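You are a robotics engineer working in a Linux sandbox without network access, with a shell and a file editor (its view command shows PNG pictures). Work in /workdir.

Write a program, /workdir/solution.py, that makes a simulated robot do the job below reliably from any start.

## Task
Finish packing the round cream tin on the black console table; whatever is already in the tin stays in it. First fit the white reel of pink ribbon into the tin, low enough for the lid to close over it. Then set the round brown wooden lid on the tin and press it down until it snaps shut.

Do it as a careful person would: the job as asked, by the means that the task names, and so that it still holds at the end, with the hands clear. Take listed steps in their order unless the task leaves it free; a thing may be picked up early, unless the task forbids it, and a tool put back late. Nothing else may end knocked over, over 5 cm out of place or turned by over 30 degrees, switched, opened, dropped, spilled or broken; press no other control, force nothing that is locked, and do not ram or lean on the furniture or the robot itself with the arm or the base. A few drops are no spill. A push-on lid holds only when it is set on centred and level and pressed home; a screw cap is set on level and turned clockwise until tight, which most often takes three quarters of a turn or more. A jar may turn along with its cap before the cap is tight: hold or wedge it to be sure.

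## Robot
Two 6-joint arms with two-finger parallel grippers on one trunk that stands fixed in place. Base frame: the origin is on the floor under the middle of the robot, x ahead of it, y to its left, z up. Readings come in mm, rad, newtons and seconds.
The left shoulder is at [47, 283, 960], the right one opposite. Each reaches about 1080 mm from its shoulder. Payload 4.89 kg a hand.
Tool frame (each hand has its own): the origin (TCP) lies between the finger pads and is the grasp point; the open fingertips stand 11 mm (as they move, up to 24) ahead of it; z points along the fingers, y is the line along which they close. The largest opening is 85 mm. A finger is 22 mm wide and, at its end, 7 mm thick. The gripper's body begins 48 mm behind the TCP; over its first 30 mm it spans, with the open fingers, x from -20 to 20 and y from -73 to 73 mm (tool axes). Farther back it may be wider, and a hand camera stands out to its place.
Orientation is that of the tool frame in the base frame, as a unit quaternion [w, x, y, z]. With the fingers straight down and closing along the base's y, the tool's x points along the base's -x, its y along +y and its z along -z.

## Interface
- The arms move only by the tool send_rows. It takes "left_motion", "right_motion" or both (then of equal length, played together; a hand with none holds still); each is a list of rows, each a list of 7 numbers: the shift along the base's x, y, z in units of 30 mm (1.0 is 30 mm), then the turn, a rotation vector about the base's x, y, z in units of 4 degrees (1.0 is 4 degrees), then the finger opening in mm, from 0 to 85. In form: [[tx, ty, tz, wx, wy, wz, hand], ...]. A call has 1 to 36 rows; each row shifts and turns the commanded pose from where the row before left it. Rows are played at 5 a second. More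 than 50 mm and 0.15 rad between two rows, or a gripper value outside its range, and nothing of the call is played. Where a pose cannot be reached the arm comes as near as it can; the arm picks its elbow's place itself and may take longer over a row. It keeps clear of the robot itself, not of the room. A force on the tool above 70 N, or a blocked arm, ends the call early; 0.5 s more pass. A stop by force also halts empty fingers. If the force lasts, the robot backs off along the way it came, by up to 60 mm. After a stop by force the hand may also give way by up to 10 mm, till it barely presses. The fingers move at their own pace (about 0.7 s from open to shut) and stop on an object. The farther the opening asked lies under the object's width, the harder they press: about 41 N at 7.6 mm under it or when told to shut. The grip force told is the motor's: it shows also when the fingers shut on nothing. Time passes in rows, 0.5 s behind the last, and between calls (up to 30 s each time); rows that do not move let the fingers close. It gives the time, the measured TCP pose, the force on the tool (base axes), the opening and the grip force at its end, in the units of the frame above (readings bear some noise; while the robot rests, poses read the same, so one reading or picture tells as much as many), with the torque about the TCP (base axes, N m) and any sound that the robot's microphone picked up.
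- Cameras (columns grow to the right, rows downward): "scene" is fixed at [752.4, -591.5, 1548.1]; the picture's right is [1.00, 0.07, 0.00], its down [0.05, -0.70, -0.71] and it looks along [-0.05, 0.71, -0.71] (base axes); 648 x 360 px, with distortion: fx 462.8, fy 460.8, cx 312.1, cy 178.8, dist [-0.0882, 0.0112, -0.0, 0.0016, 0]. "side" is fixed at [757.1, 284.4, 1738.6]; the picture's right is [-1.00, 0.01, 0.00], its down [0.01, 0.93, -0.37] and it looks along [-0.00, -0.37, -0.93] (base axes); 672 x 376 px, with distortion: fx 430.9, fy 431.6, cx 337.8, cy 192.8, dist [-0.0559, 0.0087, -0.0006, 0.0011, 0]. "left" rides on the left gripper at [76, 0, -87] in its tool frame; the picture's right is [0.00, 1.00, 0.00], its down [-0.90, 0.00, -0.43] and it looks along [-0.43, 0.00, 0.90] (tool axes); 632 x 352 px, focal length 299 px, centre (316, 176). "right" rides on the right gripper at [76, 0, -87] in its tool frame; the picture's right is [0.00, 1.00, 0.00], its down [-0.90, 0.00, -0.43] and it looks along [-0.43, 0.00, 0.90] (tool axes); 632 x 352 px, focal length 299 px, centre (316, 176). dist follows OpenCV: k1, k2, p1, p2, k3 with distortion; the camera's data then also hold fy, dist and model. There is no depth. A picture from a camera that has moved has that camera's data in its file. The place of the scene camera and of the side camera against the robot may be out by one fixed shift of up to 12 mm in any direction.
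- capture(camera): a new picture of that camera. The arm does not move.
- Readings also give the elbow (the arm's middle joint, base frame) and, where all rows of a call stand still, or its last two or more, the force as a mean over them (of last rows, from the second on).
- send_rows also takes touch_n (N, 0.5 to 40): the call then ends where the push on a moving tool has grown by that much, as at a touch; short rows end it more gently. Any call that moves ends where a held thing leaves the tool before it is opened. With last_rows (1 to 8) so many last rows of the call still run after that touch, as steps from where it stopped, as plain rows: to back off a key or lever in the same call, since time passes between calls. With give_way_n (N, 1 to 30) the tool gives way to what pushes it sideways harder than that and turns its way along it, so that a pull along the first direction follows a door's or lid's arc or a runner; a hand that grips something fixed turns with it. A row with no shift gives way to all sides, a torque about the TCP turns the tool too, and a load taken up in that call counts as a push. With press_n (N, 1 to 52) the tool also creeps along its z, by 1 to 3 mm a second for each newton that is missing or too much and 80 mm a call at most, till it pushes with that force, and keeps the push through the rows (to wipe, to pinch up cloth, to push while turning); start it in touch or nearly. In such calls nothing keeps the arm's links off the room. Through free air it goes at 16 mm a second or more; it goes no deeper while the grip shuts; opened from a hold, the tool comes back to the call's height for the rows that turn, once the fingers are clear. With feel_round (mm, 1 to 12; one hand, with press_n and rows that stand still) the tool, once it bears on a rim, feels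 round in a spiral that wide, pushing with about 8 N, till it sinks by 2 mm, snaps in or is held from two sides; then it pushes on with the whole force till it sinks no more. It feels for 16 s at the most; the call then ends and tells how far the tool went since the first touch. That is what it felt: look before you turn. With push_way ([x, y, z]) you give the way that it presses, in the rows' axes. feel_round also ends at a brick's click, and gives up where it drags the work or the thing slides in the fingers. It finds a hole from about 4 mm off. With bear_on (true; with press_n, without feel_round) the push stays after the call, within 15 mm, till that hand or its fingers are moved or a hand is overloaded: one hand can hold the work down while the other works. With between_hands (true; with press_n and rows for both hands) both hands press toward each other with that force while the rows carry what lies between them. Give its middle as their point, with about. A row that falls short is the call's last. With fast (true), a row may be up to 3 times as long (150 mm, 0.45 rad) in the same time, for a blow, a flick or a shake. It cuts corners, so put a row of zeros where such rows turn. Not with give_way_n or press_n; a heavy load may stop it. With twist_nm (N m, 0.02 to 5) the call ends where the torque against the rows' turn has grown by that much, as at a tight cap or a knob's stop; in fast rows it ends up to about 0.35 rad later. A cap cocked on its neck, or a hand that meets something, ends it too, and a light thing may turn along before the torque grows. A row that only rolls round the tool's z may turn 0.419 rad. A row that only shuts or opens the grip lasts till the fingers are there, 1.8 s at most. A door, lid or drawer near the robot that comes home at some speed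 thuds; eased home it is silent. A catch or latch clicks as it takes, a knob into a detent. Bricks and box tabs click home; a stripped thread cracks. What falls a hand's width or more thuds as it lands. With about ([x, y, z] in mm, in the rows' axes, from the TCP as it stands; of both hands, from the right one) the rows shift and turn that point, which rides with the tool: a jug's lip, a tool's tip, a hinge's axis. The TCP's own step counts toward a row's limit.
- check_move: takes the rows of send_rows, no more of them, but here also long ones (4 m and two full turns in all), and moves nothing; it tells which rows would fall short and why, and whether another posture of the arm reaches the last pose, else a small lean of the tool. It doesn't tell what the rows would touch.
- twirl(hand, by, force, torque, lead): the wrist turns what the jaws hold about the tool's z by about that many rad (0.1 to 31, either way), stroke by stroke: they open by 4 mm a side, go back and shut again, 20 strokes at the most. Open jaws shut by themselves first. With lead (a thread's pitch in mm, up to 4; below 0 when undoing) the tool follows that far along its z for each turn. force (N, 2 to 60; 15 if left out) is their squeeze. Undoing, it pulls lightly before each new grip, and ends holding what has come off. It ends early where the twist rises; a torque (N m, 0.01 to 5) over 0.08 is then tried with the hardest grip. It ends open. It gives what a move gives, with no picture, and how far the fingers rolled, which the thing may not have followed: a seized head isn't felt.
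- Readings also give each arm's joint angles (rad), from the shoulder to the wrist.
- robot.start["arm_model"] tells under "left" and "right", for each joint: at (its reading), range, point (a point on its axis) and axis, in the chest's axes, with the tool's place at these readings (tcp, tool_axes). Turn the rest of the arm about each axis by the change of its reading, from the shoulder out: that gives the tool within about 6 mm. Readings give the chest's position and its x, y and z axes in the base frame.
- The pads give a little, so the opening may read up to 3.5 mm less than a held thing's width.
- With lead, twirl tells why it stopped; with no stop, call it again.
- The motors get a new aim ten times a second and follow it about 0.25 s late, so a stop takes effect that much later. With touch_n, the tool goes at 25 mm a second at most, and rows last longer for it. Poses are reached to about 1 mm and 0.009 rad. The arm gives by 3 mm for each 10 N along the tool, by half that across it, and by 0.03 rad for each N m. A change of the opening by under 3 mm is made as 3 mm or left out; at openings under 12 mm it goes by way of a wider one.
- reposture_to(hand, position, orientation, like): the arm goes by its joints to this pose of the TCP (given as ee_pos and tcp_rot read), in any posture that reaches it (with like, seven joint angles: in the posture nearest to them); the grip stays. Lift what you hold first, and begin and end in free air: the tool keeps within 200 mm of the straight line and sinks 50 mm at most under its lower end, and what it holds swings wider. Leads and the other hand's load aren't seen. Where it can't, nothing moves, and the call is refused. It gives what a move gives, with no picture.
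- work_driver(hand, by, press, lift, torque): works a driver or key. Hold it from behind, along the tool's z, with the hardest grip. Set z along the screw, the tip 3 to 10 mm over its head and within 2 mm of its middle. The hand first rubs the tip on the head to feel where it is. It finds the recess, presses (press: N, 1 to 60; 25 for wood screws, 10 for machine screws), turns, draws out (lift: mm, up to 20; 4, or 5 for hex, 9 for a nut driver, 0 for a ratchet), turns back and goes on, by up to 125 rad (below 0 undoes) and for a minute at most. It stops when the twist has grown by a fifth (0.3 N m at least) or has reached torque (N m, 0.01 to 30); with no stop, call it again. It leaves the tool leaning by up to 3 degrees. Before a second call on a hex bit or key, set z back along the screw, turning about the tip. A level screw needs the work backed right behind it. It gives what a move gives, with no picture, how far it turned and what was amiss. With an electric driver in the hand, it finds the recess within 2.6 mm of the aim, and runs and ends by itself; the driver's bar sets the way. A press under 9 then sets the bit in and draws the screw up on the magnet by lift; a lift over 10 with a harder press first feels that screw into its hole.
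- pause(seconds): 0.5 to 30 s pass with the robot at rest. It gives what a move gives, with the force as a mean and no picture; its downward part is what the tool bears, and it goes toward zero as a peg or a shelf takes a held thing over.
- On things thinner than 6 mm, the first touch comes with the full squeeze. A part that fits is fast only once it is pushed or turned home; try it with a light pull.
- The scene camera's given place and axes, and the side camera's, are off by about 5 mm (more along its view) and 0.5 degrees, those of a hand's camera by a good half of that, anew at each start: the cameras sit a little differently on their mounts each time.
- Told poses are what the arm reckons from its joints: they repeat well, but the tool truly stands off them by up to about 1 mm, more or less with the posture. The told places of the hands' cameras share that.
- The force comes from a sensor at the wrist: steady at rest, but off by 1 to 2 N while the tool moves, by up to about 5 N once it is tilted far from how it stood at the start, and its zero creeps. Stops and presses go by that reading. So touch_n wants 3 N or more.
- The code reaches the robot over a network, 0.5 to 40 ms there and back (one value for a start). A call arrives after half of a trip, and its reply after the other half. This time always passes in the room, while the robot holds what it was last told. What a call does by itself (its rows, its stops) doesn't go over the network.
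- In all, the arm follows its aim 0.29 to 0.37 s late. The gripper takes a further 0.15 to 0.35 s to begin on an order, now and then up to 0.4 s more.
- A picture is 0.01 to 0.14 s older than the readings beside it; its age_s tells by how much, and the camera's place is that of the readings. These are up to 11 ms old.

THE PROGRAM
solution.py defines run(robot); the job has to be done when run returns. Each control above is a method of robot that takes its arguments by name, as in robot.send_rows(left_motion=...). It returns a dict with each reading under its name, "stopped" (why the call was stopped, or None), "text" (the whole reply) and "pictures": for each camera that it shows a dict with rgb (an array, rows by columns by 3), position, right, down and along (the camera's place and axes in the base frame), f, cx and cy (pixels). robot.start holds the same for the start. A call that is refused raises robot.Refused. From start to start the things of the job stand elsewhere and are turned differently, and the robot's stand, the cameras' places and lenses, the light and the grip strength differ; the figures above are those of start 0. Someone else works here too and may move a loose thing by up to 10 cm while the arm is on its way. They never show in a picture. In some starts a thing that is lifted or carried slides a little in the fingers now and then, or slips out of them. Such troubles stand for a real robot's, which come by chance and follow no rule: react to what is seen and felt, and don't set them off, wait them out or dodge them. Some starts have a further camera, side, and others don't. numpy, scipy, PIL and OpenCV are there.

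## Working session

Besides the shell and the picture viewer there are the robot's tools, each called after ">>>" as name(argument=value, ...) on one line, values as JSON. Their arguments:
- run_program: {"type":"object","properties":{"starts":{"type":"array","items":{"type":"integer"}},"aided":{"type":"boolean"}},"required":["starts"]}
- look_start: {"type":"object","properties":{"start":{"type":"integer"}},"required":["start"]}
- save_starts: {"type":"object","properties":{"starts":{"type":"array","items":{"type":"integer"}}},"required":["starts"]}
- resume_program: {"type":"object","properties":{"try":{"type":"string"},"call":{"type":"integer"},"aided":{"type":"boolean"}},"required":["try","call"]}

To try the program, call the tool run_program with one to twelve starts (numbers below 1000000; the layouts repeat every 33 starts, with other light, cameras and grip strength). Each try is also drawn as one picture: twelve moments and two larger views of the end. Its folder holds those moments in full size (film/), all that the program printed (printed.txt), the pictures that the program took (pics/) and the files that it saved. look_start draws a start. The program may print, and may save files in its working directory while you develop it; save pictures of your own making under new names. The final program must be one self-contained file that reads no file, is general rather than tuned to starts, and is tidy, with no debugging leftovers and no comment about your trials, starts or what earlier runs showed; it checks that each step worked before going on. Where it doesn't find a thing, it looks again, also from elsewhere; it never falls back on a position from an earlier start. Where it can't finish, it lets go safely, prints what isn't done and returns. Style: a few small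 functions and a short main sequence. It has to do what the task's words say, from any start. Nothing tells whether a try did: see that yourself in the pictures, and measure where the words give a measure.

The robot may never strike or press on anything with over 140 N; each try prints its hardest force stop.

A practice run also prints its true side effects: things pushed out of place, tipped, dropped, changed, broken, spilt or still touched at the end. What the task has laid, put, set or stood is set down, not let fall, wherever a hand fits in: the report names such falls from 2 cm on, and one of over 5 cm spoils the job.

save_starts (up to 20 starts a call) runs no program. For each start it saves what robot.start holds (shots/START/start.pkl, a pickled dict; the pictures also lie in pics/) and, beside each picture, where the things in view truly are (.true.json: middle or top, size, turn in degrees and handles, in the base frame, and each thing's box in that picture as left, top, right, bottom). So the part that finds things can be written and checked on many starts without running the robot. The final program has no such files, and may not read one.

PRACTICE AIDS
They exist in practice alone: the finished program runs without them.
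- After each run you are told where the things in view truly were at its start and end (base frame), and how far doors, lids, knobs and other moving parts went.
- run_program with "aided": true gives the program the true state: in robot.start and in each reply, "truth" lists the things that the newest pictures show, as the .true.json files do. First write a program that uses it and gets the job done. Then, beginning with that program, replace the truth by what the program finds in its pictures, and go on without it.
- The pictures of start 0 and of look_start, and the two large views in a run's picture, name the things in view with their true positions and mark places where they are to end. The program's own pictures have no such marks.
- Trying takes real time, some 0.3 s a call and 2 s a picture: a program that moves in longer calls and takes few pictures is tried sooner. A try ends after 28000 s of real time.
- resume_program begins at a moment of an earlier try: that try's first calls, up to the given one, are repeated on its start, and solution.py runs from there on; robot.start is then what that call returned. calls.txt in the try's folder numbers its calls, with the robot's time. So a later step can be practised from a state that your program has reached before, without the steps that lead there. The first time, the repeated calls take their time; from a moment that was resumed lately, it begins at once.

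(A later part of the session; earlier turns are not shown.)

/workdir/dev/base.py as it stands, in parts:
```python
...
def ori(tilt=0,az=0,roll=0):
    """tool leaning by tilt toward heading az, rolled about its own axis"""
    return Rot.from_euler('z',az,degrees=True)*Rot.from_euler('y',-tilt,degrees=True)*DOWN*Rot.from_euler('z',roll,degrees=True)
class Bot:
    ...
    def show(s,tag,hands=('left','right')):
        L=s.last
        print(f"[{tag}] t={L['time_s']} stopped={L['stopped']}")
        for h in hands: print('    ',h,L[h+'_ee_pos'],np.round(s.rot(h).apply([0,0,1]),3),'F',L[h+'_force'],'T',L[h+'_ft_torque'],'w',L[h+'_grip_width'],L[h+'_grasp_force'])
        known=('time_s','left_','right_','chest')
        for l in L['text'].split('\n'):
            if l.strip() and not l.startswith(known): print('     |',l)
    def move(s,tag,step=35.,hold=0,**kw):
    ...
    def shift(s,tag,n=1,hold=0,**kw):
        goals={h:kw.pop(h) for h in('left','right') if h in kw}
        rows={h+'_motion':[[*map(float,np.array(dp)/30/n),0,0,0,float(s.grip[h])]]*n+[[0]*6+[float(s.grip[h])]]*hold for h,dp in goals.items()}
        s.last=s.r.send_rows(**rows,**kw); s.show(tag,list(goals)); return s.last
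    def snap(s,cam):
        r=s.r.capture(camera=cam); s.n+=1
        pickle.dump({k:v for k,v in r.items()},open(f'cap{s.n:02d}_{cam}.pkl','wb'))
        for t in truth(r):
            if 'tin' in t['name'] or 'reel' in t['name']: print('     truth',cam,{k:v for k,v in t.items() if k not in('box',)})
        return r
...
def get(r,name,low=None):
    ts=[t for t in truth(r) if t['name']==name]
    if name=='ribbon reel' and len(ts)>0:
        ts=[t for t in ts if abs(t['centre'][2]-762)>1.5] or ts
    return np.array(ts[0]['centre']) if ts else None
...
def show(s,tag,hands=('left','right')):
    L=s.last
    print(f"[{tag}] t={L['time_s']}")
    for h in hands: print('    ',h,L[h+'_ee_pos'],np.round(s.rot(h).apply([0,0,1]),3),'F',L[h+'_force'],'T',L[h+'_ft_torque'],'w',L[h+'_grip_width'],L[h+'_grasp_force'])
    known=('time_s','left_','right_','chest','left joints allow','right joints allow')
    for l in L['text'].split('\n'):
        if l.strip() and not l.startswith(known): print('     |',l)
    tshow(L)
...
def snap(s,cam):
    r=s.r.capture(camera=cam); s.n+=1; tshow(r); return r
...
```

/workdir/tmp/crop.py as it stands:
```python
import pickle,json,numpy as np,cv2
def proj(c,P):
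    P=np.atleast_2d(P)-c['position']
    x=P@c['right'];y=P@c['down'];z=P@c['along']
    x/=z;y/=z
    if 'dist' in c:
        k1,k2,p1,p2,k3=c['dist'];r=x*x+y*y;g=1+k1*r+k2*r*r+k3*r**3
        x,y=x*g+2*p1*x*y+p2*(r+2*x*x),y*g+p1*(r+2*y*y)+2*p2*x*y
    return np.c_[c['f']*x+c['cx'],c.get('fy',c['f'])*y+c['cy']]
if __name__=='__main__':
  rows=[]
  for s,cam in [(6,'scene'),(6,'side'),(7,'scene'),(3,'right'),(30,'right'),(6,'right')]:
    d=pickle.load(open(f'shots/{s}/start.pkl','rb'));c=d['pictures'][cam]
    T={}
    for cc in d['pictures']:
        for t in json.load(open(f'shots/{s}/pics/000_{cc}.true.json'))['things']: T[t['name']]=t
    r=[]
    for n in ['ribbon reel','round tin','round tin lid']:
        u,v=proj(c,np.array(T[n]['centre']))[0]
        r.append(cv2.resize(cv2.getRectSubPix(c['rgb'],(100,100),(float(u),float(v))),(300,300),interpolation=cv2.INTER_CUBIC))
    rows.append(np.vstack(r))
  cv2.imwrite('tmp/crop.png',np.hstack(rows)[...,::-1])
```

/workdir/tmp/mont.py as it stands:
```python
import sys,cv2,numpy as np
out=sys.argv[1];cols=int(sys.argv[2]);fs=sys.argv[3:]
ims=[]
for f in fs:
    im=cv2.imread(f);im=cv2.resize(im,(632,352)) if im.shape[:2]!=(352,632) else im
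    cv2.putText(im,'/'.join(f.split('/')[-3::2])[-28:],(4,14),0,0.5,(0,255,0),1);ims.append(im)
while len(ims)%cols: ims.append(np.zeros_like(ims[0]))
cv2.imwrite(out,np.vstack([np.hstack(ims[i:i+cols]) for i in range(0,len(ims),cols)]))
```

```bash
cd /workdir; R=$(ls -d runs/* | tail -1); cut -c1-220 $R/printed.txt | sed "s/('reel', [^)]*),\?//g"; python3 tmp/mont.py tmp/m.png 3 $(ls $R/pics/*.png | tail -5)
```

```text
[start] t=62.0
     left [854.4, -172.9, 763.3] [ 0.271 -0.505 -0.82 ] F [-1.9, 2.9, 1.8] T [0.1, -0.1, 0.09] w 85.4 0.1
     right [854.4, -266.7, 763.4] [ 0.272  0.502 -0.821] F [0.1, -2.3, -1.7] T [0.06, -0.18, -0.18] w 85.0 0.6
     | taken
        T: [ (' tin', [847.0, 47.0, 790.0], 0, -65.0), (' lid', [880.0, -220.0, 758.0], 0, 0.0), ]
[squeeze] t=63.6
     left [856.1, -174.8, 763.2] [ 0.273 -0.5   -0.822] F [-4.0, 20.2, 3.2] T [0.09, -0.08, 0.13] w 86.6 0.2
     right [855.5, -266.4, 764.3] [ 0.277  0.497 -0.822] F [1.8, -19.5, -3.1] T [0.06, -0.29, -0.45] w 86.6 1.2
        T: [ (' tin', [847.0, 47.0, 790.0], 0, -65.0), (' lid', [881.0, -220.0, 758.0], 1, 0.0), ]
[lift] t=66.7
     left [856.1, -174.8, 868.0] [ 0.273 -0.5   -0.822] F [-4.4, 20.2, 1.5] T [0.15, -0.09, 0.11] w 86.6 0.3
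     right [855.6, -266.5, 868.9] [ 0.277  0.497 -0.822] F [2.6, -19.2, -2.4] T [-0.07, -0.23, -0.52] w 86.6 0.3
        T: [ (' tin', [847.0, 47.0, 790.0], 0, -65.0), (' lid', [881.0, -220.0, 863.0], 0, 0.0), ]
[carry] t=68.4
     left [849.8, -129.7, 867.7] [ 0.275 -0.504 -0.819] F [-2.8, 10.1, 1.0] T [0.13, -0.2, 0.24] w 86.6 0.5
     right [849.3, -221.6, 868.5] [ 0.271  0.501 -0.822] F [0.5, -9.2, -1.7] T [0.03, -0.2, -0.4] w 86.2 1.2
        T: [ (' tin', [847.0, 47.0, 790.0], 0, -65.0), (' lid', [875.0, -175.0, 862.0], 0, 0.0), ]
[carry] t=70.0
     left [843.9, -85.4, 867.5] [ 0.275 -0.504 -0.819] F [-2.2, 9.3, 1.6] T [0.17, -0.16, 0.27] w 86.6 0.6
     right [843.4, -177.7, 868.2] [ 0.271  0.501 -0.822] F [-0.2, -8.7, -1.9] T [0.03, -0.21, -0.39] w 86.2 1.1
        T: [ (' tin', [847.0, 47.0, 790.0], 0, -65.0), (' lid', [869.0, -131.0, 862.0], 0, 0.0), ]
[carry] t=71.7
     left [839.0, -40.6, 867.8] [ 0.275 -0.504 -0.819] F [-2.5, 10.4, 1.6] T [0.08, -0.13, 0.18] w 86.6 0.6
     right [838.3, -132.7, 868.2] [ 0.272  0.501 -0.821] F [0.7, -9.3, -1.8] T [0.01, -0.19, -0.38] w 86.2 0.8
        T: [ (' tin', [847.0, 47.0, 790.0], 0, -65.0), (' lid', [864.0, -86.0, 862.0], 0, 0.0), ]
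[carry] t=73.3
     left [833.2, 3.7, 867.3] [ 0.275 -0.504 -0.819] F [-2.4, 9.8, 1.4] T [0.08, -0.14, 0.2] w 86.6 0.6
     right [832.6, -88.4, 867.9] [ 0.271  0.501 -0.822] F [0.7, -8.9, -1.3] T [0.01, -0.16, -0.38] w 86.2 0.8
        T: [ (' tin', [847.0, 47.0, 790.0], 0, -65.0), (' lid', [858.0, -42.0, 862.0], 0, 0.0), ]
[carry] t=75.0
     left [827.9, 48.1, 868.0] [ 0.275 -0.504 -0.819] F [-1.8, 10.3, 1.9] T [0.11, -0.09, 0.26] w 86.6 0.7
     right [827.2, -44.1, 868.4] [ 0.27   0.503 -0.821] F [0.4, -9.1, -1.9] T [0.03, -0.11, -0.34] w 86.2 0.9
        T: [ (' tin', [847.0, 47.0, 790.0], 0, -65.0), (' lid', [853.0, 2.0, 862.0], 0, 0.0), ]
[carry] t=76.7
     left [822.0, 92.7, 867.4] [ 0.275 -0.504 -0.819] F [-1.7, 9.0, 2.0] T [0.19, -0.09, 0.25] w 86.6 0.3
     right [821.3, 0.3, 867.8] [ 0.27   0.503 -0.821] F [0.0, -8.9, -2.3] T [0.04, -0.22, -0.38] w 86.2 0.5
        T: [ (' tin', [847.0, 47.0, 790.0], 0, -65.0), (' lid', [847.0, 47.0, 862.0], 0, 0.0), ]
[adj] t=78.5
     left [822.7, 92.5, 857.2] [ 0.276 -0.498 -0.822] F [-1.2, 21.4, 0.8] T [0.19, -0.14, 0.19] w 86.6 0.6
     right [822.5, 0.7, 857.3] [ 0.27   0.501 -0.822] F [-0.2, -20.7, -0.4] T [0.01, -0.08, -0.22] w 86.6 0.8
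        T: [ (' tin', [847.0, 47.0, 790.0], 0, -65.0), (' lid', [848.0, 47.0, 851.0], 0, 0.0), ]
        T: [ (' tin', [847.0, 47.0, 790.0], 0, -65.0), (' lid', [848.0, 47.0, 851.0], 0, 0.0), ]
        T: [ (' tin', [847.0, 47.0, 790.0], 0, -65.0), (' lid', [848.0, 47.0, 851.0], 0, 0.0), ]
[down] t=80.0
     left [822.2, 92.7, 854.0] [ 0.276 -0.498 -0.822] F [-1.0, 20.5, 1.0] T [0.11, -0.11, 0.18] w 86.6 0.3
     right [822.0, 0.8, 854.3] [ 0.27   0.501 -0.822] F [-0.5, -19.2, -0.9] T [-0.01, -0.16, -0.28] w 86.6 0.7
        T: [ (' tin', [847.0, 47.0, 790.0], 0, -65.0), (' lid', [847.0, 47.0, 848.0], 0, 0.0), ]
[down] t=81.5
     left [822.4, 92.5, 851.3] [ 0.277 -0.498 -0.822] F [-0.9, 19.8, 1.5] T [0.21, -0.1, 0.24] w 86.6 0.0
     right [822.2, 0.9, 851.5] [ 0.27   0.501 -0.822] F [-1.3, -19.5, -1.1] T [0.04, -0.17, -0.26] w 86.6 0.8
        T: [ (' tin', [847.0, 47.0, 790.0], 0, -65.0), (' lid', [847.0, 47.0, 845.0], 0, 0.0), ]
[down] t=83.0
     left [822.8, 92.9, 847.6] [ 0.275 -0.499 -0.822] F [-2.2, 20.5, 1.7] T [0.15, -0.19, 0.26] w 86.6 0.6
     right [822.2, 1.0, 848.0] [ 0.272  0.5   -0.822] F [-0.2, -19.4, -1.8] T [-0.01, -0.18, -0.26] w 86.6 0.3
        T: [ (' tin', [847.0, 47.0, 790.0], 0, -65.0), (' lid', [848.0, 47.0, 842.0], 0, 0.0), ]
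[down] t=84.4
     left [822.7, 93.3, 844.6] [ 0.277 -0.498 -0.822] F [-0.9, 21.4, 2.0] T [0.18, -0.05, 0.19] w 86.6 0.1
     right [822.3, 1.3, 844.7] [ 0.272  0.5   -0.822] F [-0.8, -20.1, -1.8] T [-0.01, -0.19, -0.26] w 86.6 0.5
        T: [ (' tin', [847.0, 47.0, 790.0], 0, -65.0), (' lid', [848.0, 48.0, 839.0], 0, 0.0), ]
[down] t=85.9
     left [822.5, 92.3, 841.9] [ 0.275 -0.499 -0.822] F [-1.8, 21.4, 1.9] T [0.2, -0.11, 0.23] w 86.6 0.3
     right [822.1, 0.8, 842.2] [ 0.272  0.5   -0.822] F [-0.5, -20.5, -1.3] T [-0.03, -0.18, -0.29] w 86.6 0.9
        T: [ (' tin', [847.0, 47.0, 790.0], 0, -65.0), (' lid', [847.0, 47.0, 836.0], 0, 0.0), ]
[down] t=87.3
     left [822.7, 92.5, 838.6] [ 0.276 -0.498 -0.822] F [-2.2, 20.2, 1.2] T [0.29, -0.18, 0.25] w 86.6 0.2
     right [822.4, 0.8, 839.0] [ 0.27   0.501 -0.822] F [-0.5, -19.9, -1.1] T [0.09, -0.2, -0.31] w 86.6 1.3
        T: [ (' tin', [847.0, 47.0, 790.0], 0, -65.0), (' lid', [848.0, 47.0, 833.0], 0, 0.0), ]
[down] t=88.8
     left [822.7, 92.3, 836.2] [ 0.276 -0.498 -0.822] F [-2.4, 19.9, 1.5] T [0.27, -0.15, 0.22] w 86.6 0.7
     right [822.4, 0.7, 836.3] [ 0.27   0.501 -0.822] F [0.4, -19.2, -0.8] T [0.01, -0.14, -0.34] w 86.6 0.5
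        T: [ (' tin', [847.0, 47.0, 790.0], 0, -65.0), (' lid', [848.0, 47.0, 830.0], 0, 0.0), ]
[down] t=90.2
     left [822.3, 92.8, 833.1] [ 0.276 -0.498 -0.822] F [-1.0, 20.5, 1.3] T [0.19, -0.14, 0.22] w 86.6 0.8
     right [821.8, 1.1, 833.3] [ 0.27   0.501 -0.822] F [-1.2, -19.6, -0.7] T [0.02, -0.16, -0.29] w 86.6 0.7
        T: [ (' tin', [847.0, 47.0, 790.0], 0, -65.0), (' lid', [847.0, 47.0, 827.0], 0, 0.0), ]
        T: [ (' tin', [847.0, 47.0, 790.0], 0, -65.0), (' lid', [847.0, 47.0, 827.0], 0, 0.0), ]
        T: [ (' tin', [847.0, 47.0, 790.0], 0, -65.0), (' lid', [847.0, 47.0, 827.0], 0, 0.0), ]
        T: [ (' tin', [847.0, 47.0, 790.0], 0, -65.0), (' lid', [847.0, 47.0, 827.0], 0, 0.0), ]
```

View /workdir/tmp/m.png

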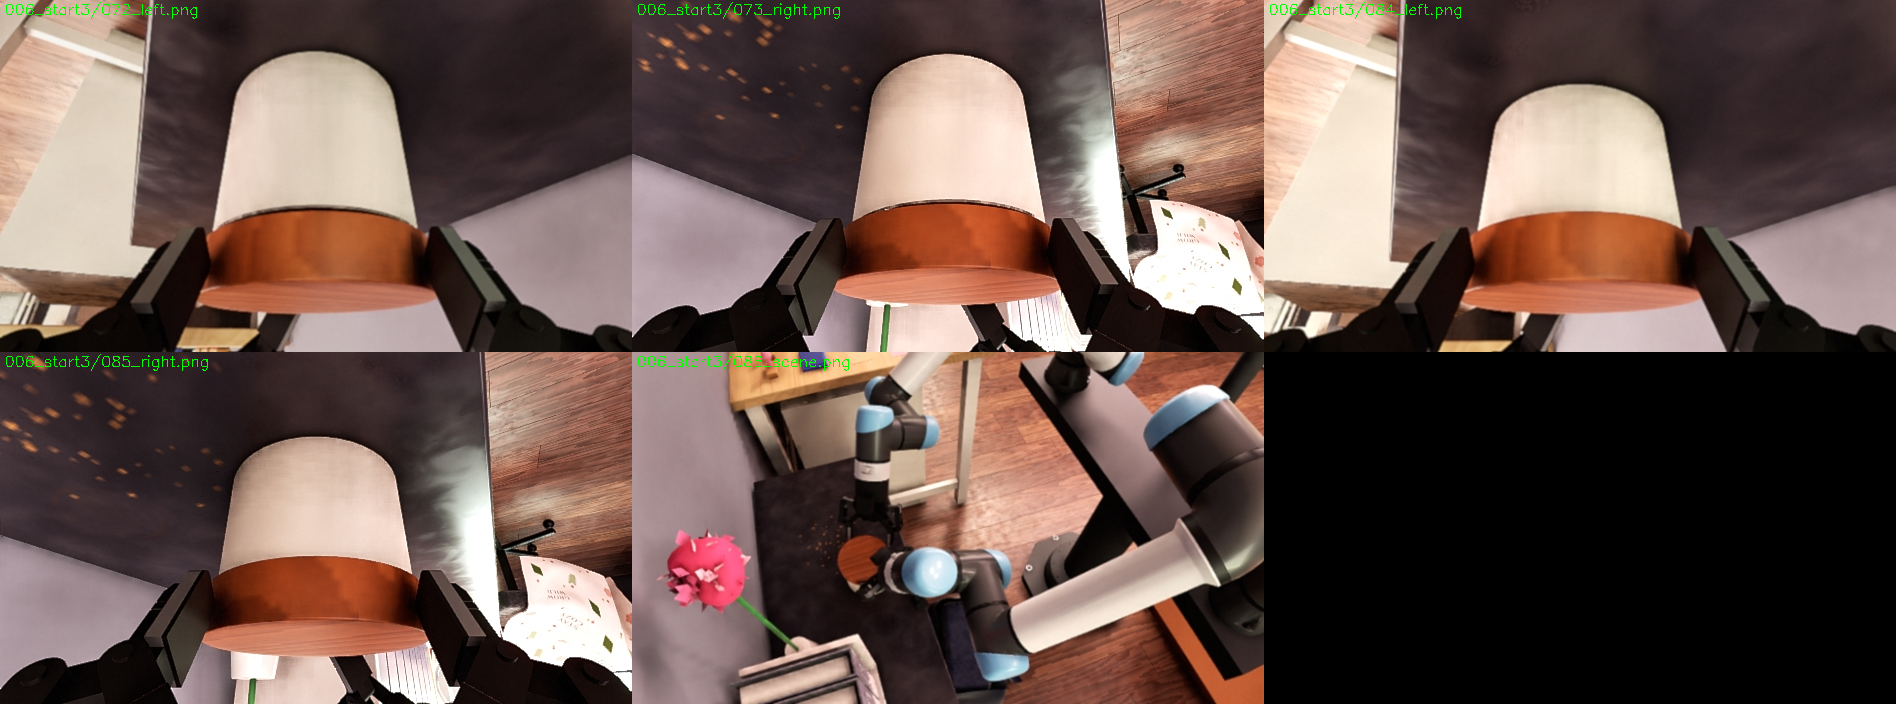

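```bash
cd /workdir; tail -24 runs/006_start3/calls.txt
```

```text
47 62.0 s send_rows
48 62.0 s capture
49 63.6 s send_rows
50 66.7 s send_rows
51 68.4 s send_rows
52 70.0 s send_rows
53 71.7 s send_rows
54 73.3 s send_rows
55 75.0 s send_rows
56 76.7 s send_rows
57 78.5 s send_rows
58 78.5 s capture
59 78.5 s capture
60 80.0 s send_rows
61 81.5 s send_rows
62 83.0 s send_rows
63 84.4 s send_rows
64 85.9 s send_rows
65 87.3 s send_rows
66 88.8 s send_rows
67 90.2 s send_rows
68 90.3 s capture
69 90.3 s capture
70 90.3 s capture
```

```bash
cd /workdir; cat > dev/e4.py <<'E'
def run(robot):
    b=Bot(robot); b.grip={'left':85,'right':85}
    b.show('start')
    def both(tag,d,n,hold=0,**kw):
        b.shift(tag,n=n,hold=hold,left=d,right=d,**kw)
    both('plain',[0,-60,10],6,hold=0)
    both('plain',[0,60,-10],3,hold=2)
    for off in ([1.5,0],[3,0],[0,3],[0,4.5],[-6,0]):
        l=get(b.last,'round tin lid');t=get(b.last,'round tin')
        both(f'off {off}',[*(t[:2]+off-l[:2]),851-l[2]],3,hold=2)
        both('down',[0,0,-14],7,touch_n=4)
        l=get(b.last,'round tin lid')
        both('up',[0,0,851-l[2]],3)
    l=get(b.last,'round tin lid');t=get(b.last,'round tin')
    both(f'centre',[*(t[:2]-l[:2]),851-l[2]],3,hold=2)
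    both('down',[0,0,-32],16,touch_n=4)
    both('still',[0,0,0],3)
    b.shift('release',n=5,left=[-5,15,0],right=[-5,-15,0])
    b.shift('up',n=4,left=[-20,30,60],right=[-20,-50,60])
    b.shift('away',n=5,right=[-100,-100,30])
    t=get(b.last,'round tin')
    b.move('over',left=([*t[:2],880],ori(),40))
    b.snap('left')
    b.move('touch',left=([*t[:2],850],None,None),step=3,touch_n=3)
    for f in (5,10,15,20,25,30,40,50):
        b.shift(f'press {f}',left=[0,0,0],n=6,press_n=f)
    b.shift('up',left=[0,0,50],n=4)
    b.snap('left');b.snap('scene')
E
cat dev/base.py dev/e4.py > solution.py
```

```text
(no output)
```

>>> resume_program(try="006_start3", call=59, aided=true)

```text
start 3: the program ran to its end; ended at 142 s after 37 calls; force stops 0; side effects: round tin lid is still touched; picture: runs/007_start3/film.png
truly, at the start (base frame, mm): ribbon reel middle [811.0, 231.0, 758.0], turned 76.0 degrees; round tin middle [847.0, 47.0, 790.0], turned -65.0 degrees; round tin lid middle [880.0, -220.0, 757.0], turned 0.0 degrees; kraft gift tag middle [705.0, -660.0, 881.0], turned -86.0 degrees; card blank middle [555.0, -660.0, 880.0], turned -93.0 degrees
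truly, at the end (base frame, mm): ribbon reel middle [849.0, 48.0, 788.0], turned 72.0 degrees; round tin middle [848.0, 48.0, 790.0], turned -65.0 degrees; round tin lid middle [848.0, 48.0, 826.0], turned 0.0 degrees; ribbon reel middle [848.0, 48.0, 762.0], turned -65.0 degrees; near console drawer middle [855.0, 135.0, 625.0], slid to 0.0 (shut 0.0, open 240.0); paper flower vase middle [1020.0, 210.0, 996.0], turned 0.0 degrees; ring binder middle [990.0, 315.0, 887.0], turned -90.0 degrees; ring binder middle [990.0, 362.0, 887.0], turned -90.0 degrees; ring binder middle [990.0, 410.0, 887.0], turned -90.0 degrees; ring binder middle [990.0, 457.0, 887.0], turned -90.0 degrees; binder rack middle [990.0, 514.0, 855.0], turned -90.0 degrees
truly, parts that move: near console drawer slides from 0 (shut) to 240 (open) mm: 0 at the start, 0 to 0 on the way, 0 at the end
0.17, -0.04, -0.02] w 41.0 2.3
     | heard: snap
        T: [('reel', [849.0, 47.0, 788.0], 0, 72.0), (' tin', [848.0, 47.0, 790.0], 0, -65.0), (' lid', [848.0, 47.0, 826.0], 0, 0.0), ('reel', [848.0, 47.0, 762.0], 0, -65.0)]
[press 20] t=130.9
     left [848.9, 47.3, 860.6] [ 0.004 -0.004 -1.   ] F [0.2, -0.6, 17.8] T [0.05, 0.0, 0.02] w 37.1 0.1
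        T: [('reel', [849.0, 47.0, 788.0], 0, 72.0), (' tin', [848.0, 47.0, 790.0], 0, -65.0), (' lid', [848.0, 47.0, 826.0], 0, 0.0), ('reel', [848.0, 47.0, 762.0], 0, -65.0)]
[press 25] t=134.0
     left [849.4, 46.8, 857.7] [ 0.014 -0.008 -1.   ] F [1.6, 0.1, 21.1] T [-0.08, -0.05, 0.0] w 45.2 0.1
        T: [('reel', [849.0, 47.0, 788.0], 0, 72.0), (' tin', [848.0, 47.0, 790.0], 0, -65.0), (' lid', [848.0, 47.0, 826.0], 0, 0.0), ('reel', [848.0, 47.0, 762.0], 0, -65.0)]
[press 30] t=136.2
     left [849.6, 47.0, 835.8] [ 0.004 -0.006 -1.   ] F [0.0, -1.0, 9.9] T [0.05, -0.04, 0.0] w 77.6 3.8
        T: [('reel', [849.0, 47.0, 788.0], 0, 72.0), (' tin', [848.0, 47.0, 790.0], 0, -65.0), (' lid', [848.0, 47.0, 826.0], 0, 0.0), ('reel', [848.0, 47.0, 762.0], 0, -65.0)]
[press 40] t=138.1
     left [850.0, 47.4, 820.7] [ 0.012 -0.01  -1.   ] F [-3.1, 3.0, 33.7] T [-0.14, -0.02, -0.01] w 88.1 0.1
        T: [('reel', [849.0, 47.0, 788.0], 0, 72.0), (' tin', [848.0, 47.0, 790.0], 0, -65.0), (' lid', [848.0, 47.0, 826.0], 0, 0.0), ('reel', [848.0, 47.0, 762.0], 0, -65.0)]
[press 50] t=139.9
     left [850.7, 47.1, 820.6] [ 0.018 -0.012 -1.   ] F [-7.0, 4.9, 49.8] T [-0.12, 0.05, 0.0] w 88.1 0.1
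        T: [('reel', [849.0, 47.0, 788.0], 0, 72.0), (' tin', [848.0, 47.0, 790.0], 0, -65.0), (' lid', [848.0, 47.0, 826.0], 0, 0.0), ('reel', [848.0, 47.0, 762.0], 0, -65.0)]
[up] t=141.8
     left [848.4, 47.3, 849.0] [ 0.008 -0.01  -1.   ] F [-1.0, -0.9, 13.0] T [-0.04, 0.04, 0.01] w 69.8 8.5
     | stopped in row 4 (left hand): the held thing left the tool; the commanded pose is now the measured one
        T: [('reel', [849.0, 48.0, 788.0], 0, 72.0), (' tin', [848.0, 48.0, 790.0], 0, -65.0), (' lid', [848.0, 48.0, 826.0], 0, 0.0), ('reel', [848.0, 48.0, 762.0], 0, -65.0)]
        T: [('reel', [849.0, 48.0, 788.0], 0, 72.0), (' tin', [848.0, 48.0, 790.0], 0, -65.0), (' lid', [848.0, 48.0, 826.0], 0, 0.0), ('reel', [848.0, 47.0, 762.0], 0, -65.0)]
        T: [('reel', [849.0, 48.0, 788.0], 0, 72.0), (' tin', [848.0, 48.0, 790.0], 0, -65.0), (' lid', [848.0, 48.0, 826.0], 0, 0.0), ('reel', [848.0, 48.0, 762.0], 0, -65.0)]
```

```bash
cd /workdir; R=$(ls -d runs/* | tail -1); cut -c1-260 $R/printed.txt | sed "s/('reel', [^)]*),\?//g"; python3 tmp/mont.py tmp/m.png 3 $(ls $R/pics/*.png | tail -3)
```

```text
[start] t=78.5
     left [822.7, 92.3, 857.1] [ 0.276 -0.498 -0.822] F [-1.3, 21.5, 1.2] T [0.21, -0.14, 0.19] w 86.6 0.4
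     right [822.4, 0.6, 857.3] [ 0.27   0.501 -0.822] F [-0.1, -21.0, -0.3] T [0.03, -0.05, -0.2] w 86.6 0.4
     | taken
        T: [ (' tin', [847.0, 47.0, 790.0], 0, -65.0), (' lid', [848.0, 47.0, 851.0], 0, 0.0), ]
[plain] t=80.4
     left [822.7, 32.8, 867.0] [ 0.275 -0.496 -0.823] F [-1.0, 21.1, 0.7] T [0.1, -0.08, 0.14] w 86.6 0.5
     right [822.4, -59.1, 867.2] [ 0.271  0.501 -0.822] F [-0.7, -19.5, -1.2] T [0.03, -0.2, -0.3] w 86.6 1.3
        T: [ (' tin', [847.0, 47.0, 790.0], 0, -65.0), (' lid', [848.0, -13.0, 861.0], 0, 0.0), ]
[plain] t=82.1
     left [822.5, 92.4, 857.3] [ 0.278 -0.498 -0.821] F [-0.9, 20.5, 1.4] T [0.31, -0.15, 0.28] w 86.6 0.5
     right [822.3, 0.8, 857.3] [ 0.268  0.5   -0.823] F [-1.4, -20.4, -1.0] T [0.02, -0.17, -0.3] w 86.6 0.4
        T: [ (' tin', [847.0, 47.0, 790.0], 0, -65.0), (' lid', [847.0, 47.0, 851.0], 0, 0.0), ]
[off [1.5, 0]] t=83.7
     left [823.6, 92.6, 857.3] [ 0.277 -0.496 -0.823] F [-0.8, 19.5, 1.2] T [0.27, -0.15, 0.25] w 86.6 0.4
     right [823.7, 1.2, 857.3] [ 0.269  0.502 -0.822] F [-1.5, -19.1, -1.1] T [0.06, -0.19, -0.31] w 86.6 1.2
        T: [ (' tin', [847.0, 47.0, 790.0], 0, -65.0), (' lid', [849.0, 47.0, 851.0], 0, 0.0), ]
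[down] t=85.8
     left [824.2, 92.6, 843.3] [ 0.276 -0.498 -0.822] F [-1.5, 20.3, 1.6] T [0.17, -0.02, 0.16] w 86.6 0.7
     right [823.5, 1.0, 843.7] [ 0.273  0.5   -0.822] F [-0.2, -19.2, -1.6] T [0.01, -0.22, -0.34] w 86.6 0.6
        T: [ (' tin', [847.0, 47.0, 790.0], 0, -65.0), (' lid', [849.0, 47.0, 838.0], 0, 0.0), ]
[up] t=87.1
     left [824.2, 92.3, 856.1] [ 0.276 -0.498 -0.822] F [-2.3, 20.4, 0.7] T [0.16, -0.17, 0.22] w 86.6 0.4
     right [824.0, 0.7, 856.1] [ 0.273  0.5   -0.822] F [-0.3, -19.6, -1.4] T [0.09, -0.24, -0.35] w 86.6 1.1
        T: [ (' tin', [847.0, 47.0, 790.0], 0, -65.0), (' lid', [849.0, 47.0, 850.0], 0, 0.0), ]
[off [3, 0]] t=88.7
     left [825.1, 92.3, 857.2] [ 0.277 -0.497 -0.822] F [-1.2, 21.4, 0.0] T [0.11, -0.19, 0.25] w 86.6 0.5
     right [824.8, 1.0, 857.3] [ 0.27   0.501 -0.822] F [-1.2, -20.6, -1.5] T [0.08, -0.2, -0.28] w 86.6 0.3
        T: [ (' tin', [847.0, 47.0, 790.0], 0, -65.0), (' lid', [850.0, 47.0, 851.0], 0, 0.0), ]
[down] t=90.1
     left [824.8, 93.3, 853.1] [ 0.276 -0.499 -0.822] F [-1.8, 2.9, 2.2] T [0.09, -0.08, 0.04] w 86.2 0.3
     right [824.5, 0.5, 853.3] [ 0.273  0.5   -0.822] F [-1.2, -1.4, -1.5] T [0.01, -0.2, -0.13] w 86.2 0.5
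     | stopped in row 4 (left hand): the force on the tool changed by as much as was asked; the commanded pose now lies on the row's line, as far along as the tool got
        T: [ (' tin', [847.0, 47.0, 790.0], 0, -65.0), (' lid', [850.0, 47.0, 847.0], 0, 0.0), ]
[up] t=91.4
     left [825.2, 93.3, 856.6] [ 0.277 -0.498 -0.822] F [-1.3, 2.9, 1.5] T [0.17, -0.15, 0.09] w 85.4 0.5
     right [824.8, 0.5, 856.9] [ 0.273  0.5   -0.822] F [-1.4, -2.1, -1.9] T [0.01, -0.23, -0.12] w 86.2 0.3
        T: [ (' tin', [847.0, 47.0, 790.0], 0, -65.0), (' lid', [850.0, 47.0, 851.0], 0, 0.0), ]
[off [0, 3]] t=93.0
     left [822.0, 96.4, 857.2] [ 0.278 -0.498 -0.821] F [-1.0, 2.2, 1.1] T [0.2, -0.16, 0.05] w 85.4 0.4
     right [821.8, 3.4, 856.9] [ 0.273  0.5   -0.822] F [-0.5, -1.7, -1.7] T [0.08, -0.14, -0.07] w 85.4 0.5
        T: [ (' tin', [847.0, 47.0, 790.0], 0, -65.0), (' lid', [847.0, 50.0, 851.0], 0, 0.0), ]
[down] t=95.1
     left [822.3, 96.4, 842.8] [ 0.277 -0.497 -0.822] F [0.2, 3.7, 1.7] T [0.12, -0.07, 0.08] w 85.4 0.4
     right [822.1, 3.2, 843.1] [ 0.271  0.501 -0.822] F [-2.0, -3.0, -1.4] T [0.1, -0.21, -0.07] w 85.4 0.5
        T: [ (' tin', [847.0, 47.0, 790.0], 0, -65.0), (' lid', [848.0, 50.0, 837.0], 0, 0.0), ]
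[up] t=96.4
     left [821.9, 96.0, 856.7] [ 0.279 -0.498 -0.821] F [-0.1, 2.6, 1.6] T [0.18, -0.07, 0.09] w 85.4 0.2
     right [821.6, 3.0, 856.8] [ 0.271  0.501 -0.822] F [-1.4, -1.8, -1.4] T [0.03, -0.16, -0.08] w 85.4 0.5
        T: [ (' tin', [847.0, 47.0, 790.0], 0, -65.0), (' lid', [847.0, 50.0, 851.0], 0, 0.0), ]
[off [0, 4.5]] t=98.0
     left [822.2, 97.4, 857.5] [ 0.277 -0.497 -0.822] F [-0.6, 3.2, 1.3] T [0.09, -0.04, 0.01] w 85.4 0.3
     right [821.6, 4.6, 857.5] [ 0.273  0.5   -0.822] F [-0.4, -1.6, -1.8] T [0.03, -0.13, -0.1] w 85.4 0.2
        T: [ (' tin', [847.0, 47.0, 790.0], 0, -65.0), (' lid', [848.0, 52.0, 852.0], 0, 0.0), ]
[down] t=99.9
     left [822.0, 97.9, 848.9] [ 0.277 -0.499 -0.821] F [-0.6, 1.4, 1.2] T [0.1, -0.15, 0.1] w 85.0 0.5
     right [822.0, 4.2, 850.0] [ 0.271  0.501 -0.822] F [-1.4, 0.3, -2.1] T [-0.03, -0.19, -0.11] w 85.4 1.0
     | stopped in row 6 (right hand): the force on the tool changed by as much as was asked; the commanded pose now lies on the row's line, as far along as the tool got
        T: [ (' tin', [847.0, 47.0, 790.0], 0, -65.0), (' lid', [848.0, 51.0, 846.0], 3, 0.0), ]
[up] t=101.1
     left [822.1, 97.9, 854.7] [ 0.279 -0.498 -0.821] F [0.1, 2.5, 1.1] T [0.16, -0.14, 0.16] w 85.4 0.2
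     right [822.2, 4.6, 855.3] [ 0.273  0.5   -0.822] F [-1.7, -2.0, -2.1] T [0.04, -0.17, -0.08] w 85.4 0.5
        T: [ (' tin', [847.0, 47.0, 790.0], 0, -65.0), (' lid', [848.0, 52.0, 852.0], 3, 0.0), ]
[off [-6, 0]] t=102.8
     left [814.9, 92.6, 853.2] [ 0.277 -0.497 -0.822] F [-0.6, 3.7, 1.6] T [0.15, -0.07, 0.13] w 85.4 0.2
     right [814.7, -0.6, 854.6] [ 0.273  0.499 -0.822] F [-0.7, -2.4, -1.8] T [0.02, -0.14, -0.15] w 85.4 0.5
        T: [ (' tin', [847.0, 47.0, 790.0], 0, -65.0), (' lid', [841.0, 46.0, 851.0], 3, 0.0), ]
[down] t=104.8
     left [814.6, 92.6, 840.7] [ 0.281 -0.497 -0.821] F [-0.1, 3.0, 3.4] T [0.22, -0.19, 0.17] w 85.4 0.5
     right [814.8, -0.7, 840.7] [ 0.274  0.498 -0.823] F [-2.1, -2.3, -0.5] T [-0.09, -0.22, -0.06] w 85.4 0.5
        T: [ (' tin', [847.0, 47.0, 790.0], 0, -65.0), (' lid', [840.0, 46.0, 843.0], 6, 0.0), ]
[up] t=106.1
     left [814.7, 92.6, 847.6] [ 0.279 -0.496 -0.822] F [0.5, 3.7, 1.8] T [0.15, -0.04, 0.12] w 85.4 0.0
     right [814.7, -0.6, 847.8] [ 0.268  0.499 -0.824] F [-1.7, -2.9, -2.6] T [0.05, -0.18, -0.09] w 85.4 0.8
        T: [ (' tin', [847.0, 47.0, 790.0], 0, -65.0), (' lid', [840.0, 46.0, 850.0], 6, 0.0), ]
[centre] t=107.8
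     left [821.9, 93.5, 847.6] [ 0.277 -0.497 -0.822] F [-0.1, 3.4, 1.4] T [0.13, -0.1, 0.17] w 85.4 0.3
     right [821.4, 0.4, 849.1] [ 0.271  0.501 -0.822] F [-1.7, -2.6, -2.0] T [0.01, -0.17, -0.09] w 85.4 0.7
        T: [ (' tin', [847.0, 47.0, 790.0], 0, -65.0), (' lid', [847.0, 47.0, 851.0], 6, 0.0), ]
[down] t=111.6
     left [821.8, 93.9, 821.6] [ 0.281 -0.497 -0.821] F [-0.5, 1.8, 1.7] T [0.07, -0.05, 0.03] w 85.4 0.2
     right [821.6, 0.2, 822.6] [ 0.271  0.501 -0.822] F [-0.6, -0.7, -1.3] T [0.07, -0.13, -0.07] w 85.4 0.6
     | stopped in row 16 (left hand): the force on the tool changed by as much as was asked; the commanded pose now lies on the row's line, as far along as the tool got
        T: [ (' tin', [847.0, 48.0, 790.0], 0, -65.0), (' lid', [847.0, 47.0, 829.0], 0, 0.0), ]
[still] t=112.8
     left [822.4, 93.3, 821.9] [ 0.281 -0.497 -0.821] F [-1.5, 3.6, 1.6] T [0.07, -0.14, 0.06] w 85.4 0.3
     right [822.0, 0.1, 822.7] [ 0.273  0.499 -0.822] F [-0.6, -2.4, -1.3] T [0.04, -0.15, -0.11] w 85.4 0.5
        T: [ (' tin', [848.0, 47.0, 790.0], 0, -65.0), (' lid', [848.0, 47.0, 829.0], 0, 0.0), ]
[release] t=114.5
     left [817.1, 107.3, 822.0] [ 0.28  -0.499 -0.82 ] F [-1.1, -0.7, 1.8] T [0.23, -0.13, 0.07] w 85.0 0.1
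     right [816.9, -13.8, 822.3] [ 0.271  0.501 -0.822] F [-0.5, 1.5, -1.9] T [-0.02, -0.14, -0.08] w 85.0 0.0
        T: [ (' tin', [848.0, 47.0, 790.0], 0, -65.0), (' lid', [847.0, 48.0, 827.0], 0, 0.0), ]
[up] t=116.0
     left [796.5, 137.8, 882.0] [ 0.28  -0.498 -0.82 ] F [-0.7, -0.1, 1.1] T [0.11, -0.12, 0.02] w 85.0 0.1
     right [797.0, -64.2, 882.4] [ 0.274  0.501 -0.821] F [-0.8, 0.9, -1.8] T [0.03, -0.16, -0.09] w 85.0 0.1
        T: [ (' tin', [848.0, 47.0, 790.0], 0, -65.0), (' lid', [847.0, 48.0, 827.0], 0, 0.0), ]
[away] t=117.8
     right [696.9, -164.2, 912.5] [ 0.274  0.501 -0.821] F [-1.0, 0.9, -1.8] T [0.04, -0.2, -0.09] w 85.0 0.1
        T: [ (' tin', [848.0, 47.0, 790.0], 0, -65.0), (' lid', [847.0, 48.0, 827.0], 0, 0.0), ]
[over] t=120.6
     left [848.7, 46.9, 878.8] [-0.002 -0.004 -1.   ] F [0.1, -0.4, 0.2] T [0.02, 0.01, 0.01] w 40.2 0.0
        T: [ (' tin', [848.0, 47.0, 790.0], 0, -65.0), (' lid', [847.0, 48.0, 827.0], 0, 0.0), ]
        T: [ (' tin', [848.0, 47.0, 790.0], 0, -65.0), (' lid', [847.0, 48.0, 827.0], 0, 0.0), ]
[touch] t=122.8
     left [847.8, 47.6, 861.9] [ 0.    -0.004 -1.   ] F [-0.5, -0.9, 1.3] T [0.13, -0.09, 0.01] w 40.2 0.0
     | stopped in row 8 (left hand): the force on the tool changed by as much as was asked; the commanded pose now lies on the row's line, as far along as the tool got
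        T: [ (' tin', [848.0, 47.0, 790.0], 0, -65.0), (' lid', [847.0, 48.0, 827.0], 0, 0.0), ]
[press 5] t=124.7
     left [848.3, 47.4, 861.7] [ 0.    -0.002 -1.   ] F [-0.8, -0.6, 4.5] T [0.14, -0.11, -0.01] w 40.2 0.9
        T: [ (' tin', [848.0, 47.0, 790.0], 0, -65.0), (' lid', [848.0, 47.0, 827.0], 0, 0.0), ]
[press 10] t=126.6
     left [848.5, 47.3, 861.5] [ 0.002 -0.004 -1.   ] F [-1.5, -0.2, 9.4] T [0.16, -0.05, -0.02] w 40.2 1.1
        T: [ (' tin', [848.0, 47.0, 790.0], 0, -65.0), (' lid', [848.0, 47.0, 827.0], 0, 0.0), ]
[press 15] t=128.4
     left [848.5, 47.0, 860.3] [ 0.004 -0.002 -1.   ] F [-2.6, 0.5, 14.6] T [0.17, -0.04, -0.02] w 41.0 2.3
     | heard: snap
        T: [ (' tin', [848.0, 47.0, 790.0], 0, -65.0), (' lid', [848.0, 47.0, 826.0], 0, 0.0), ]
[press 20] t=130.9
     left [848.9, 47.3, 860.6] [ 0.004 -0.004 -1.   ] F [0.2, -0.6, 17.8] T [0.05, 0.0, 0.02] w 37.1 0.1
        T: [ (' tin', [848.0, 47.0, 790.0], 0, -65.0), (' lid', [848.0, 47.0, 826.0], 0, 0.0), ]
[press 25] t=134.0
     left [849.4, 46.8, 857.7] [ 0.014 -0.008 -1.   ] F [1.6, 0.1, 21.1] T [-0.08, -0.05, 0.0] w 45.2 0.1
        T: [ (' tin', [848.0, 47.0, 790.0], 0, -65.0), (' lid', [848.0, 47.0, 826.0], 0, 0.0), ]
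[press 30] t=136.2
     left [849.6, 47.0, 835.8] [ 0.004 -0.006 -1.   ] F [0.0, -1.0, 9.9] T [0.05, -0.04, 0.0] w 77.6 3.8
        T: [ (' tin', [848.0, 47.0, 790.0], 0, -65.0), (' lid', [848.0, 47.0, 826.0], 0, 0.0), ]
[press 40] t=138.1
     left [850.0, 47.4, 820.7] [ 0.012 -0.01  -1.   ] F [-3.1, 3.0, 33.7] T [-0.14, -0.02, -0.01] w 88.1 0.1
        T: [ (' tin', [848.0, 47.0, 790.0], 0, -65.0), (' lid', [848.0, 47.0, 826.0], 0, 0.0), ]
[press 50] t=139.9
     left [850.7, 47.1, 820.6] [ 0.018 -0.012 -1.   ] F [-7.0, 4.9, 49.8] T [-0.12, 0.05, 0.0] w 88.1 0.1
        T: [ (' tin', [848.0, 47.0, 790.0], 0, -65.0), (' lid', [848.0, 47.0, 826.0], 0, 0.0), ]
[up] t=141.8
     left [848.4, 47.3, 849.0] [ 0.008 -0.01  -1.   ] F [-1.0, -0.9, 13.0] T [-0.04, 0.04, 0.01] w 69.8 8.5
     | stopped in row 4 (left hand): the held thing left the tool; the commanded pose is now the measured one
        T: [ (' tin', [848.0, 48.0, 790.0], 0, -65.0), (' lid', [848.0, 48.0, 826.0], 0, 0.0), ]
        T: [ (' tin', [848.0, 48.0, 790.0], 0, -65.0), (' lid', [848.0, 48.0, 826.0], 0, 0.0), ]
        T: [ (' tin', [848.0, 48.0, 790.0], 0, -65.0), (' lid', [848.0, 48.0, 826.0], 0, 0.0), ]
```

```bash
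cd /workdir; cat > tmp/fing.py <<'E'
import pickle,json,numpy as np,cv2,sys
sys.path.insert(0,'tmp')
from crop import proj
from scipy.spatial.transform import Rotation as Rot
out=[]
for s in range(0,16):
  for h in ['left','right'][s%2:s%2+1]:
    d=pickle.load(open(f'shots/{s}/start.pkl','rb'));c=d['pictures'][h]
    p=np.array(d[h+'_ee_pos']);q=d[h+'_tcp_rot'];R=Rot.from_quat([*q[1:],q[0]])
    im=cv2.resize(c['rgb'][200:352,100:532],None,fx=1.1*1,fy=1.1,interpolation=cv2.INTER_CUBIC)
    for sg in(-1,1):
      for P in [[11,42.6,11],[11,49,11],[11,42.6,-26.5],[11,49,-26.5],[-11,42.6,11],[-11,42.6,-26.5]]:
        u=(proj(c,p+R.apply(np.array(P)*[1,sg,1]))[0]-[100,200])*1.1
        cv2.circle(im,tuple(int(x) for x in u),1,(0,255,0),-1)
    out.append(im)
top=np.vstack([np.hstack(out[i:i+4]) for i in range(0,16,4)])
d=pickle.load(open(f'shots/0/start.pkl','rb'));c=d['pictures']['left']
z=cv2.resize(c['rgb'][200:352,100:532],(top.shape[1],int(152*top.shape[1]/432)),interpolation=cv2.INTER_CUBIC)
cv2.imwrite('tmp/m.png',np.vstack([top,(255*(z/255.)**0.7).astype(np.uint8)])[...,::-1])
E
python3 tmp/fing.py
cat > dev/e5.py <<'E'
def run(robot):
    b=Bot(robot)
    b.move('survey',left=([640,220,1080],ori(15,0),85),right=([640,-160,1080],ori(15,0),85))
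    b.snap('left');b.snap('right')
    tin=get(b.last,'round tin')[:2]
    if tin is None: return
    h='left'; t=48; az=-25; side=-1
    R=ori(t,az); n=np.array([-np.sin(np.radians(az)),np.cos(np.radians(az)),0]); z=R.apply([0,0,1])
    def grasp(tin): return np.array([*tin,835-14])+side*52*n-z*18
    b.move('pre',left=(grasp(tin)-z*70+[0,0,10],R,36),right=([600,-300,1000],ori(),85))
    tin=get(b.snap('left'),'round tin')[:2]
    b.move('pre2',left=(grasp(tin)+[0,0,35],R,36),step=15)
    tin=get(b.snap('left'),'round tin')[:2]
    b.snap('scene')
    b.move('down',left=(grasp(tin),R,36),step=5,touch_n=4)
    b.move('grip',left=(None,None,0))
    b.snap('left')
    b.shift('lift',left=[0,0,15],n=3,hold=2)
    d=np.array([880,100])-tin
    b.shift('carry',left=[*d,0],n=15,hold=2)
    b.shift('down',left=[0,0,-18],n=6,touch_n=4)
    b.move('open',left=(None,None,36))
    b.shift('up',left=[0,0,50],n=5)
    b.snap('left');b.snap('scene')
    tin=get(b.last,'round tin')[:2]
    b.move('over',left=([*tin,880],ori(),60))
    for zz in (846,843,840,836,830,822):
        b.move(f'at{zz}',left=([*tin,zz],ori(),60),step=10)
        b.move('open',left=(None,None,85))
        b.move('shut',left=(None,None,60))
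    b.move('over',left=([*tin,900],ori(),60))
    b.snap('left')
E
cat dev/base.py dev/e5.py > solution.py
```

```text
(no output)
```

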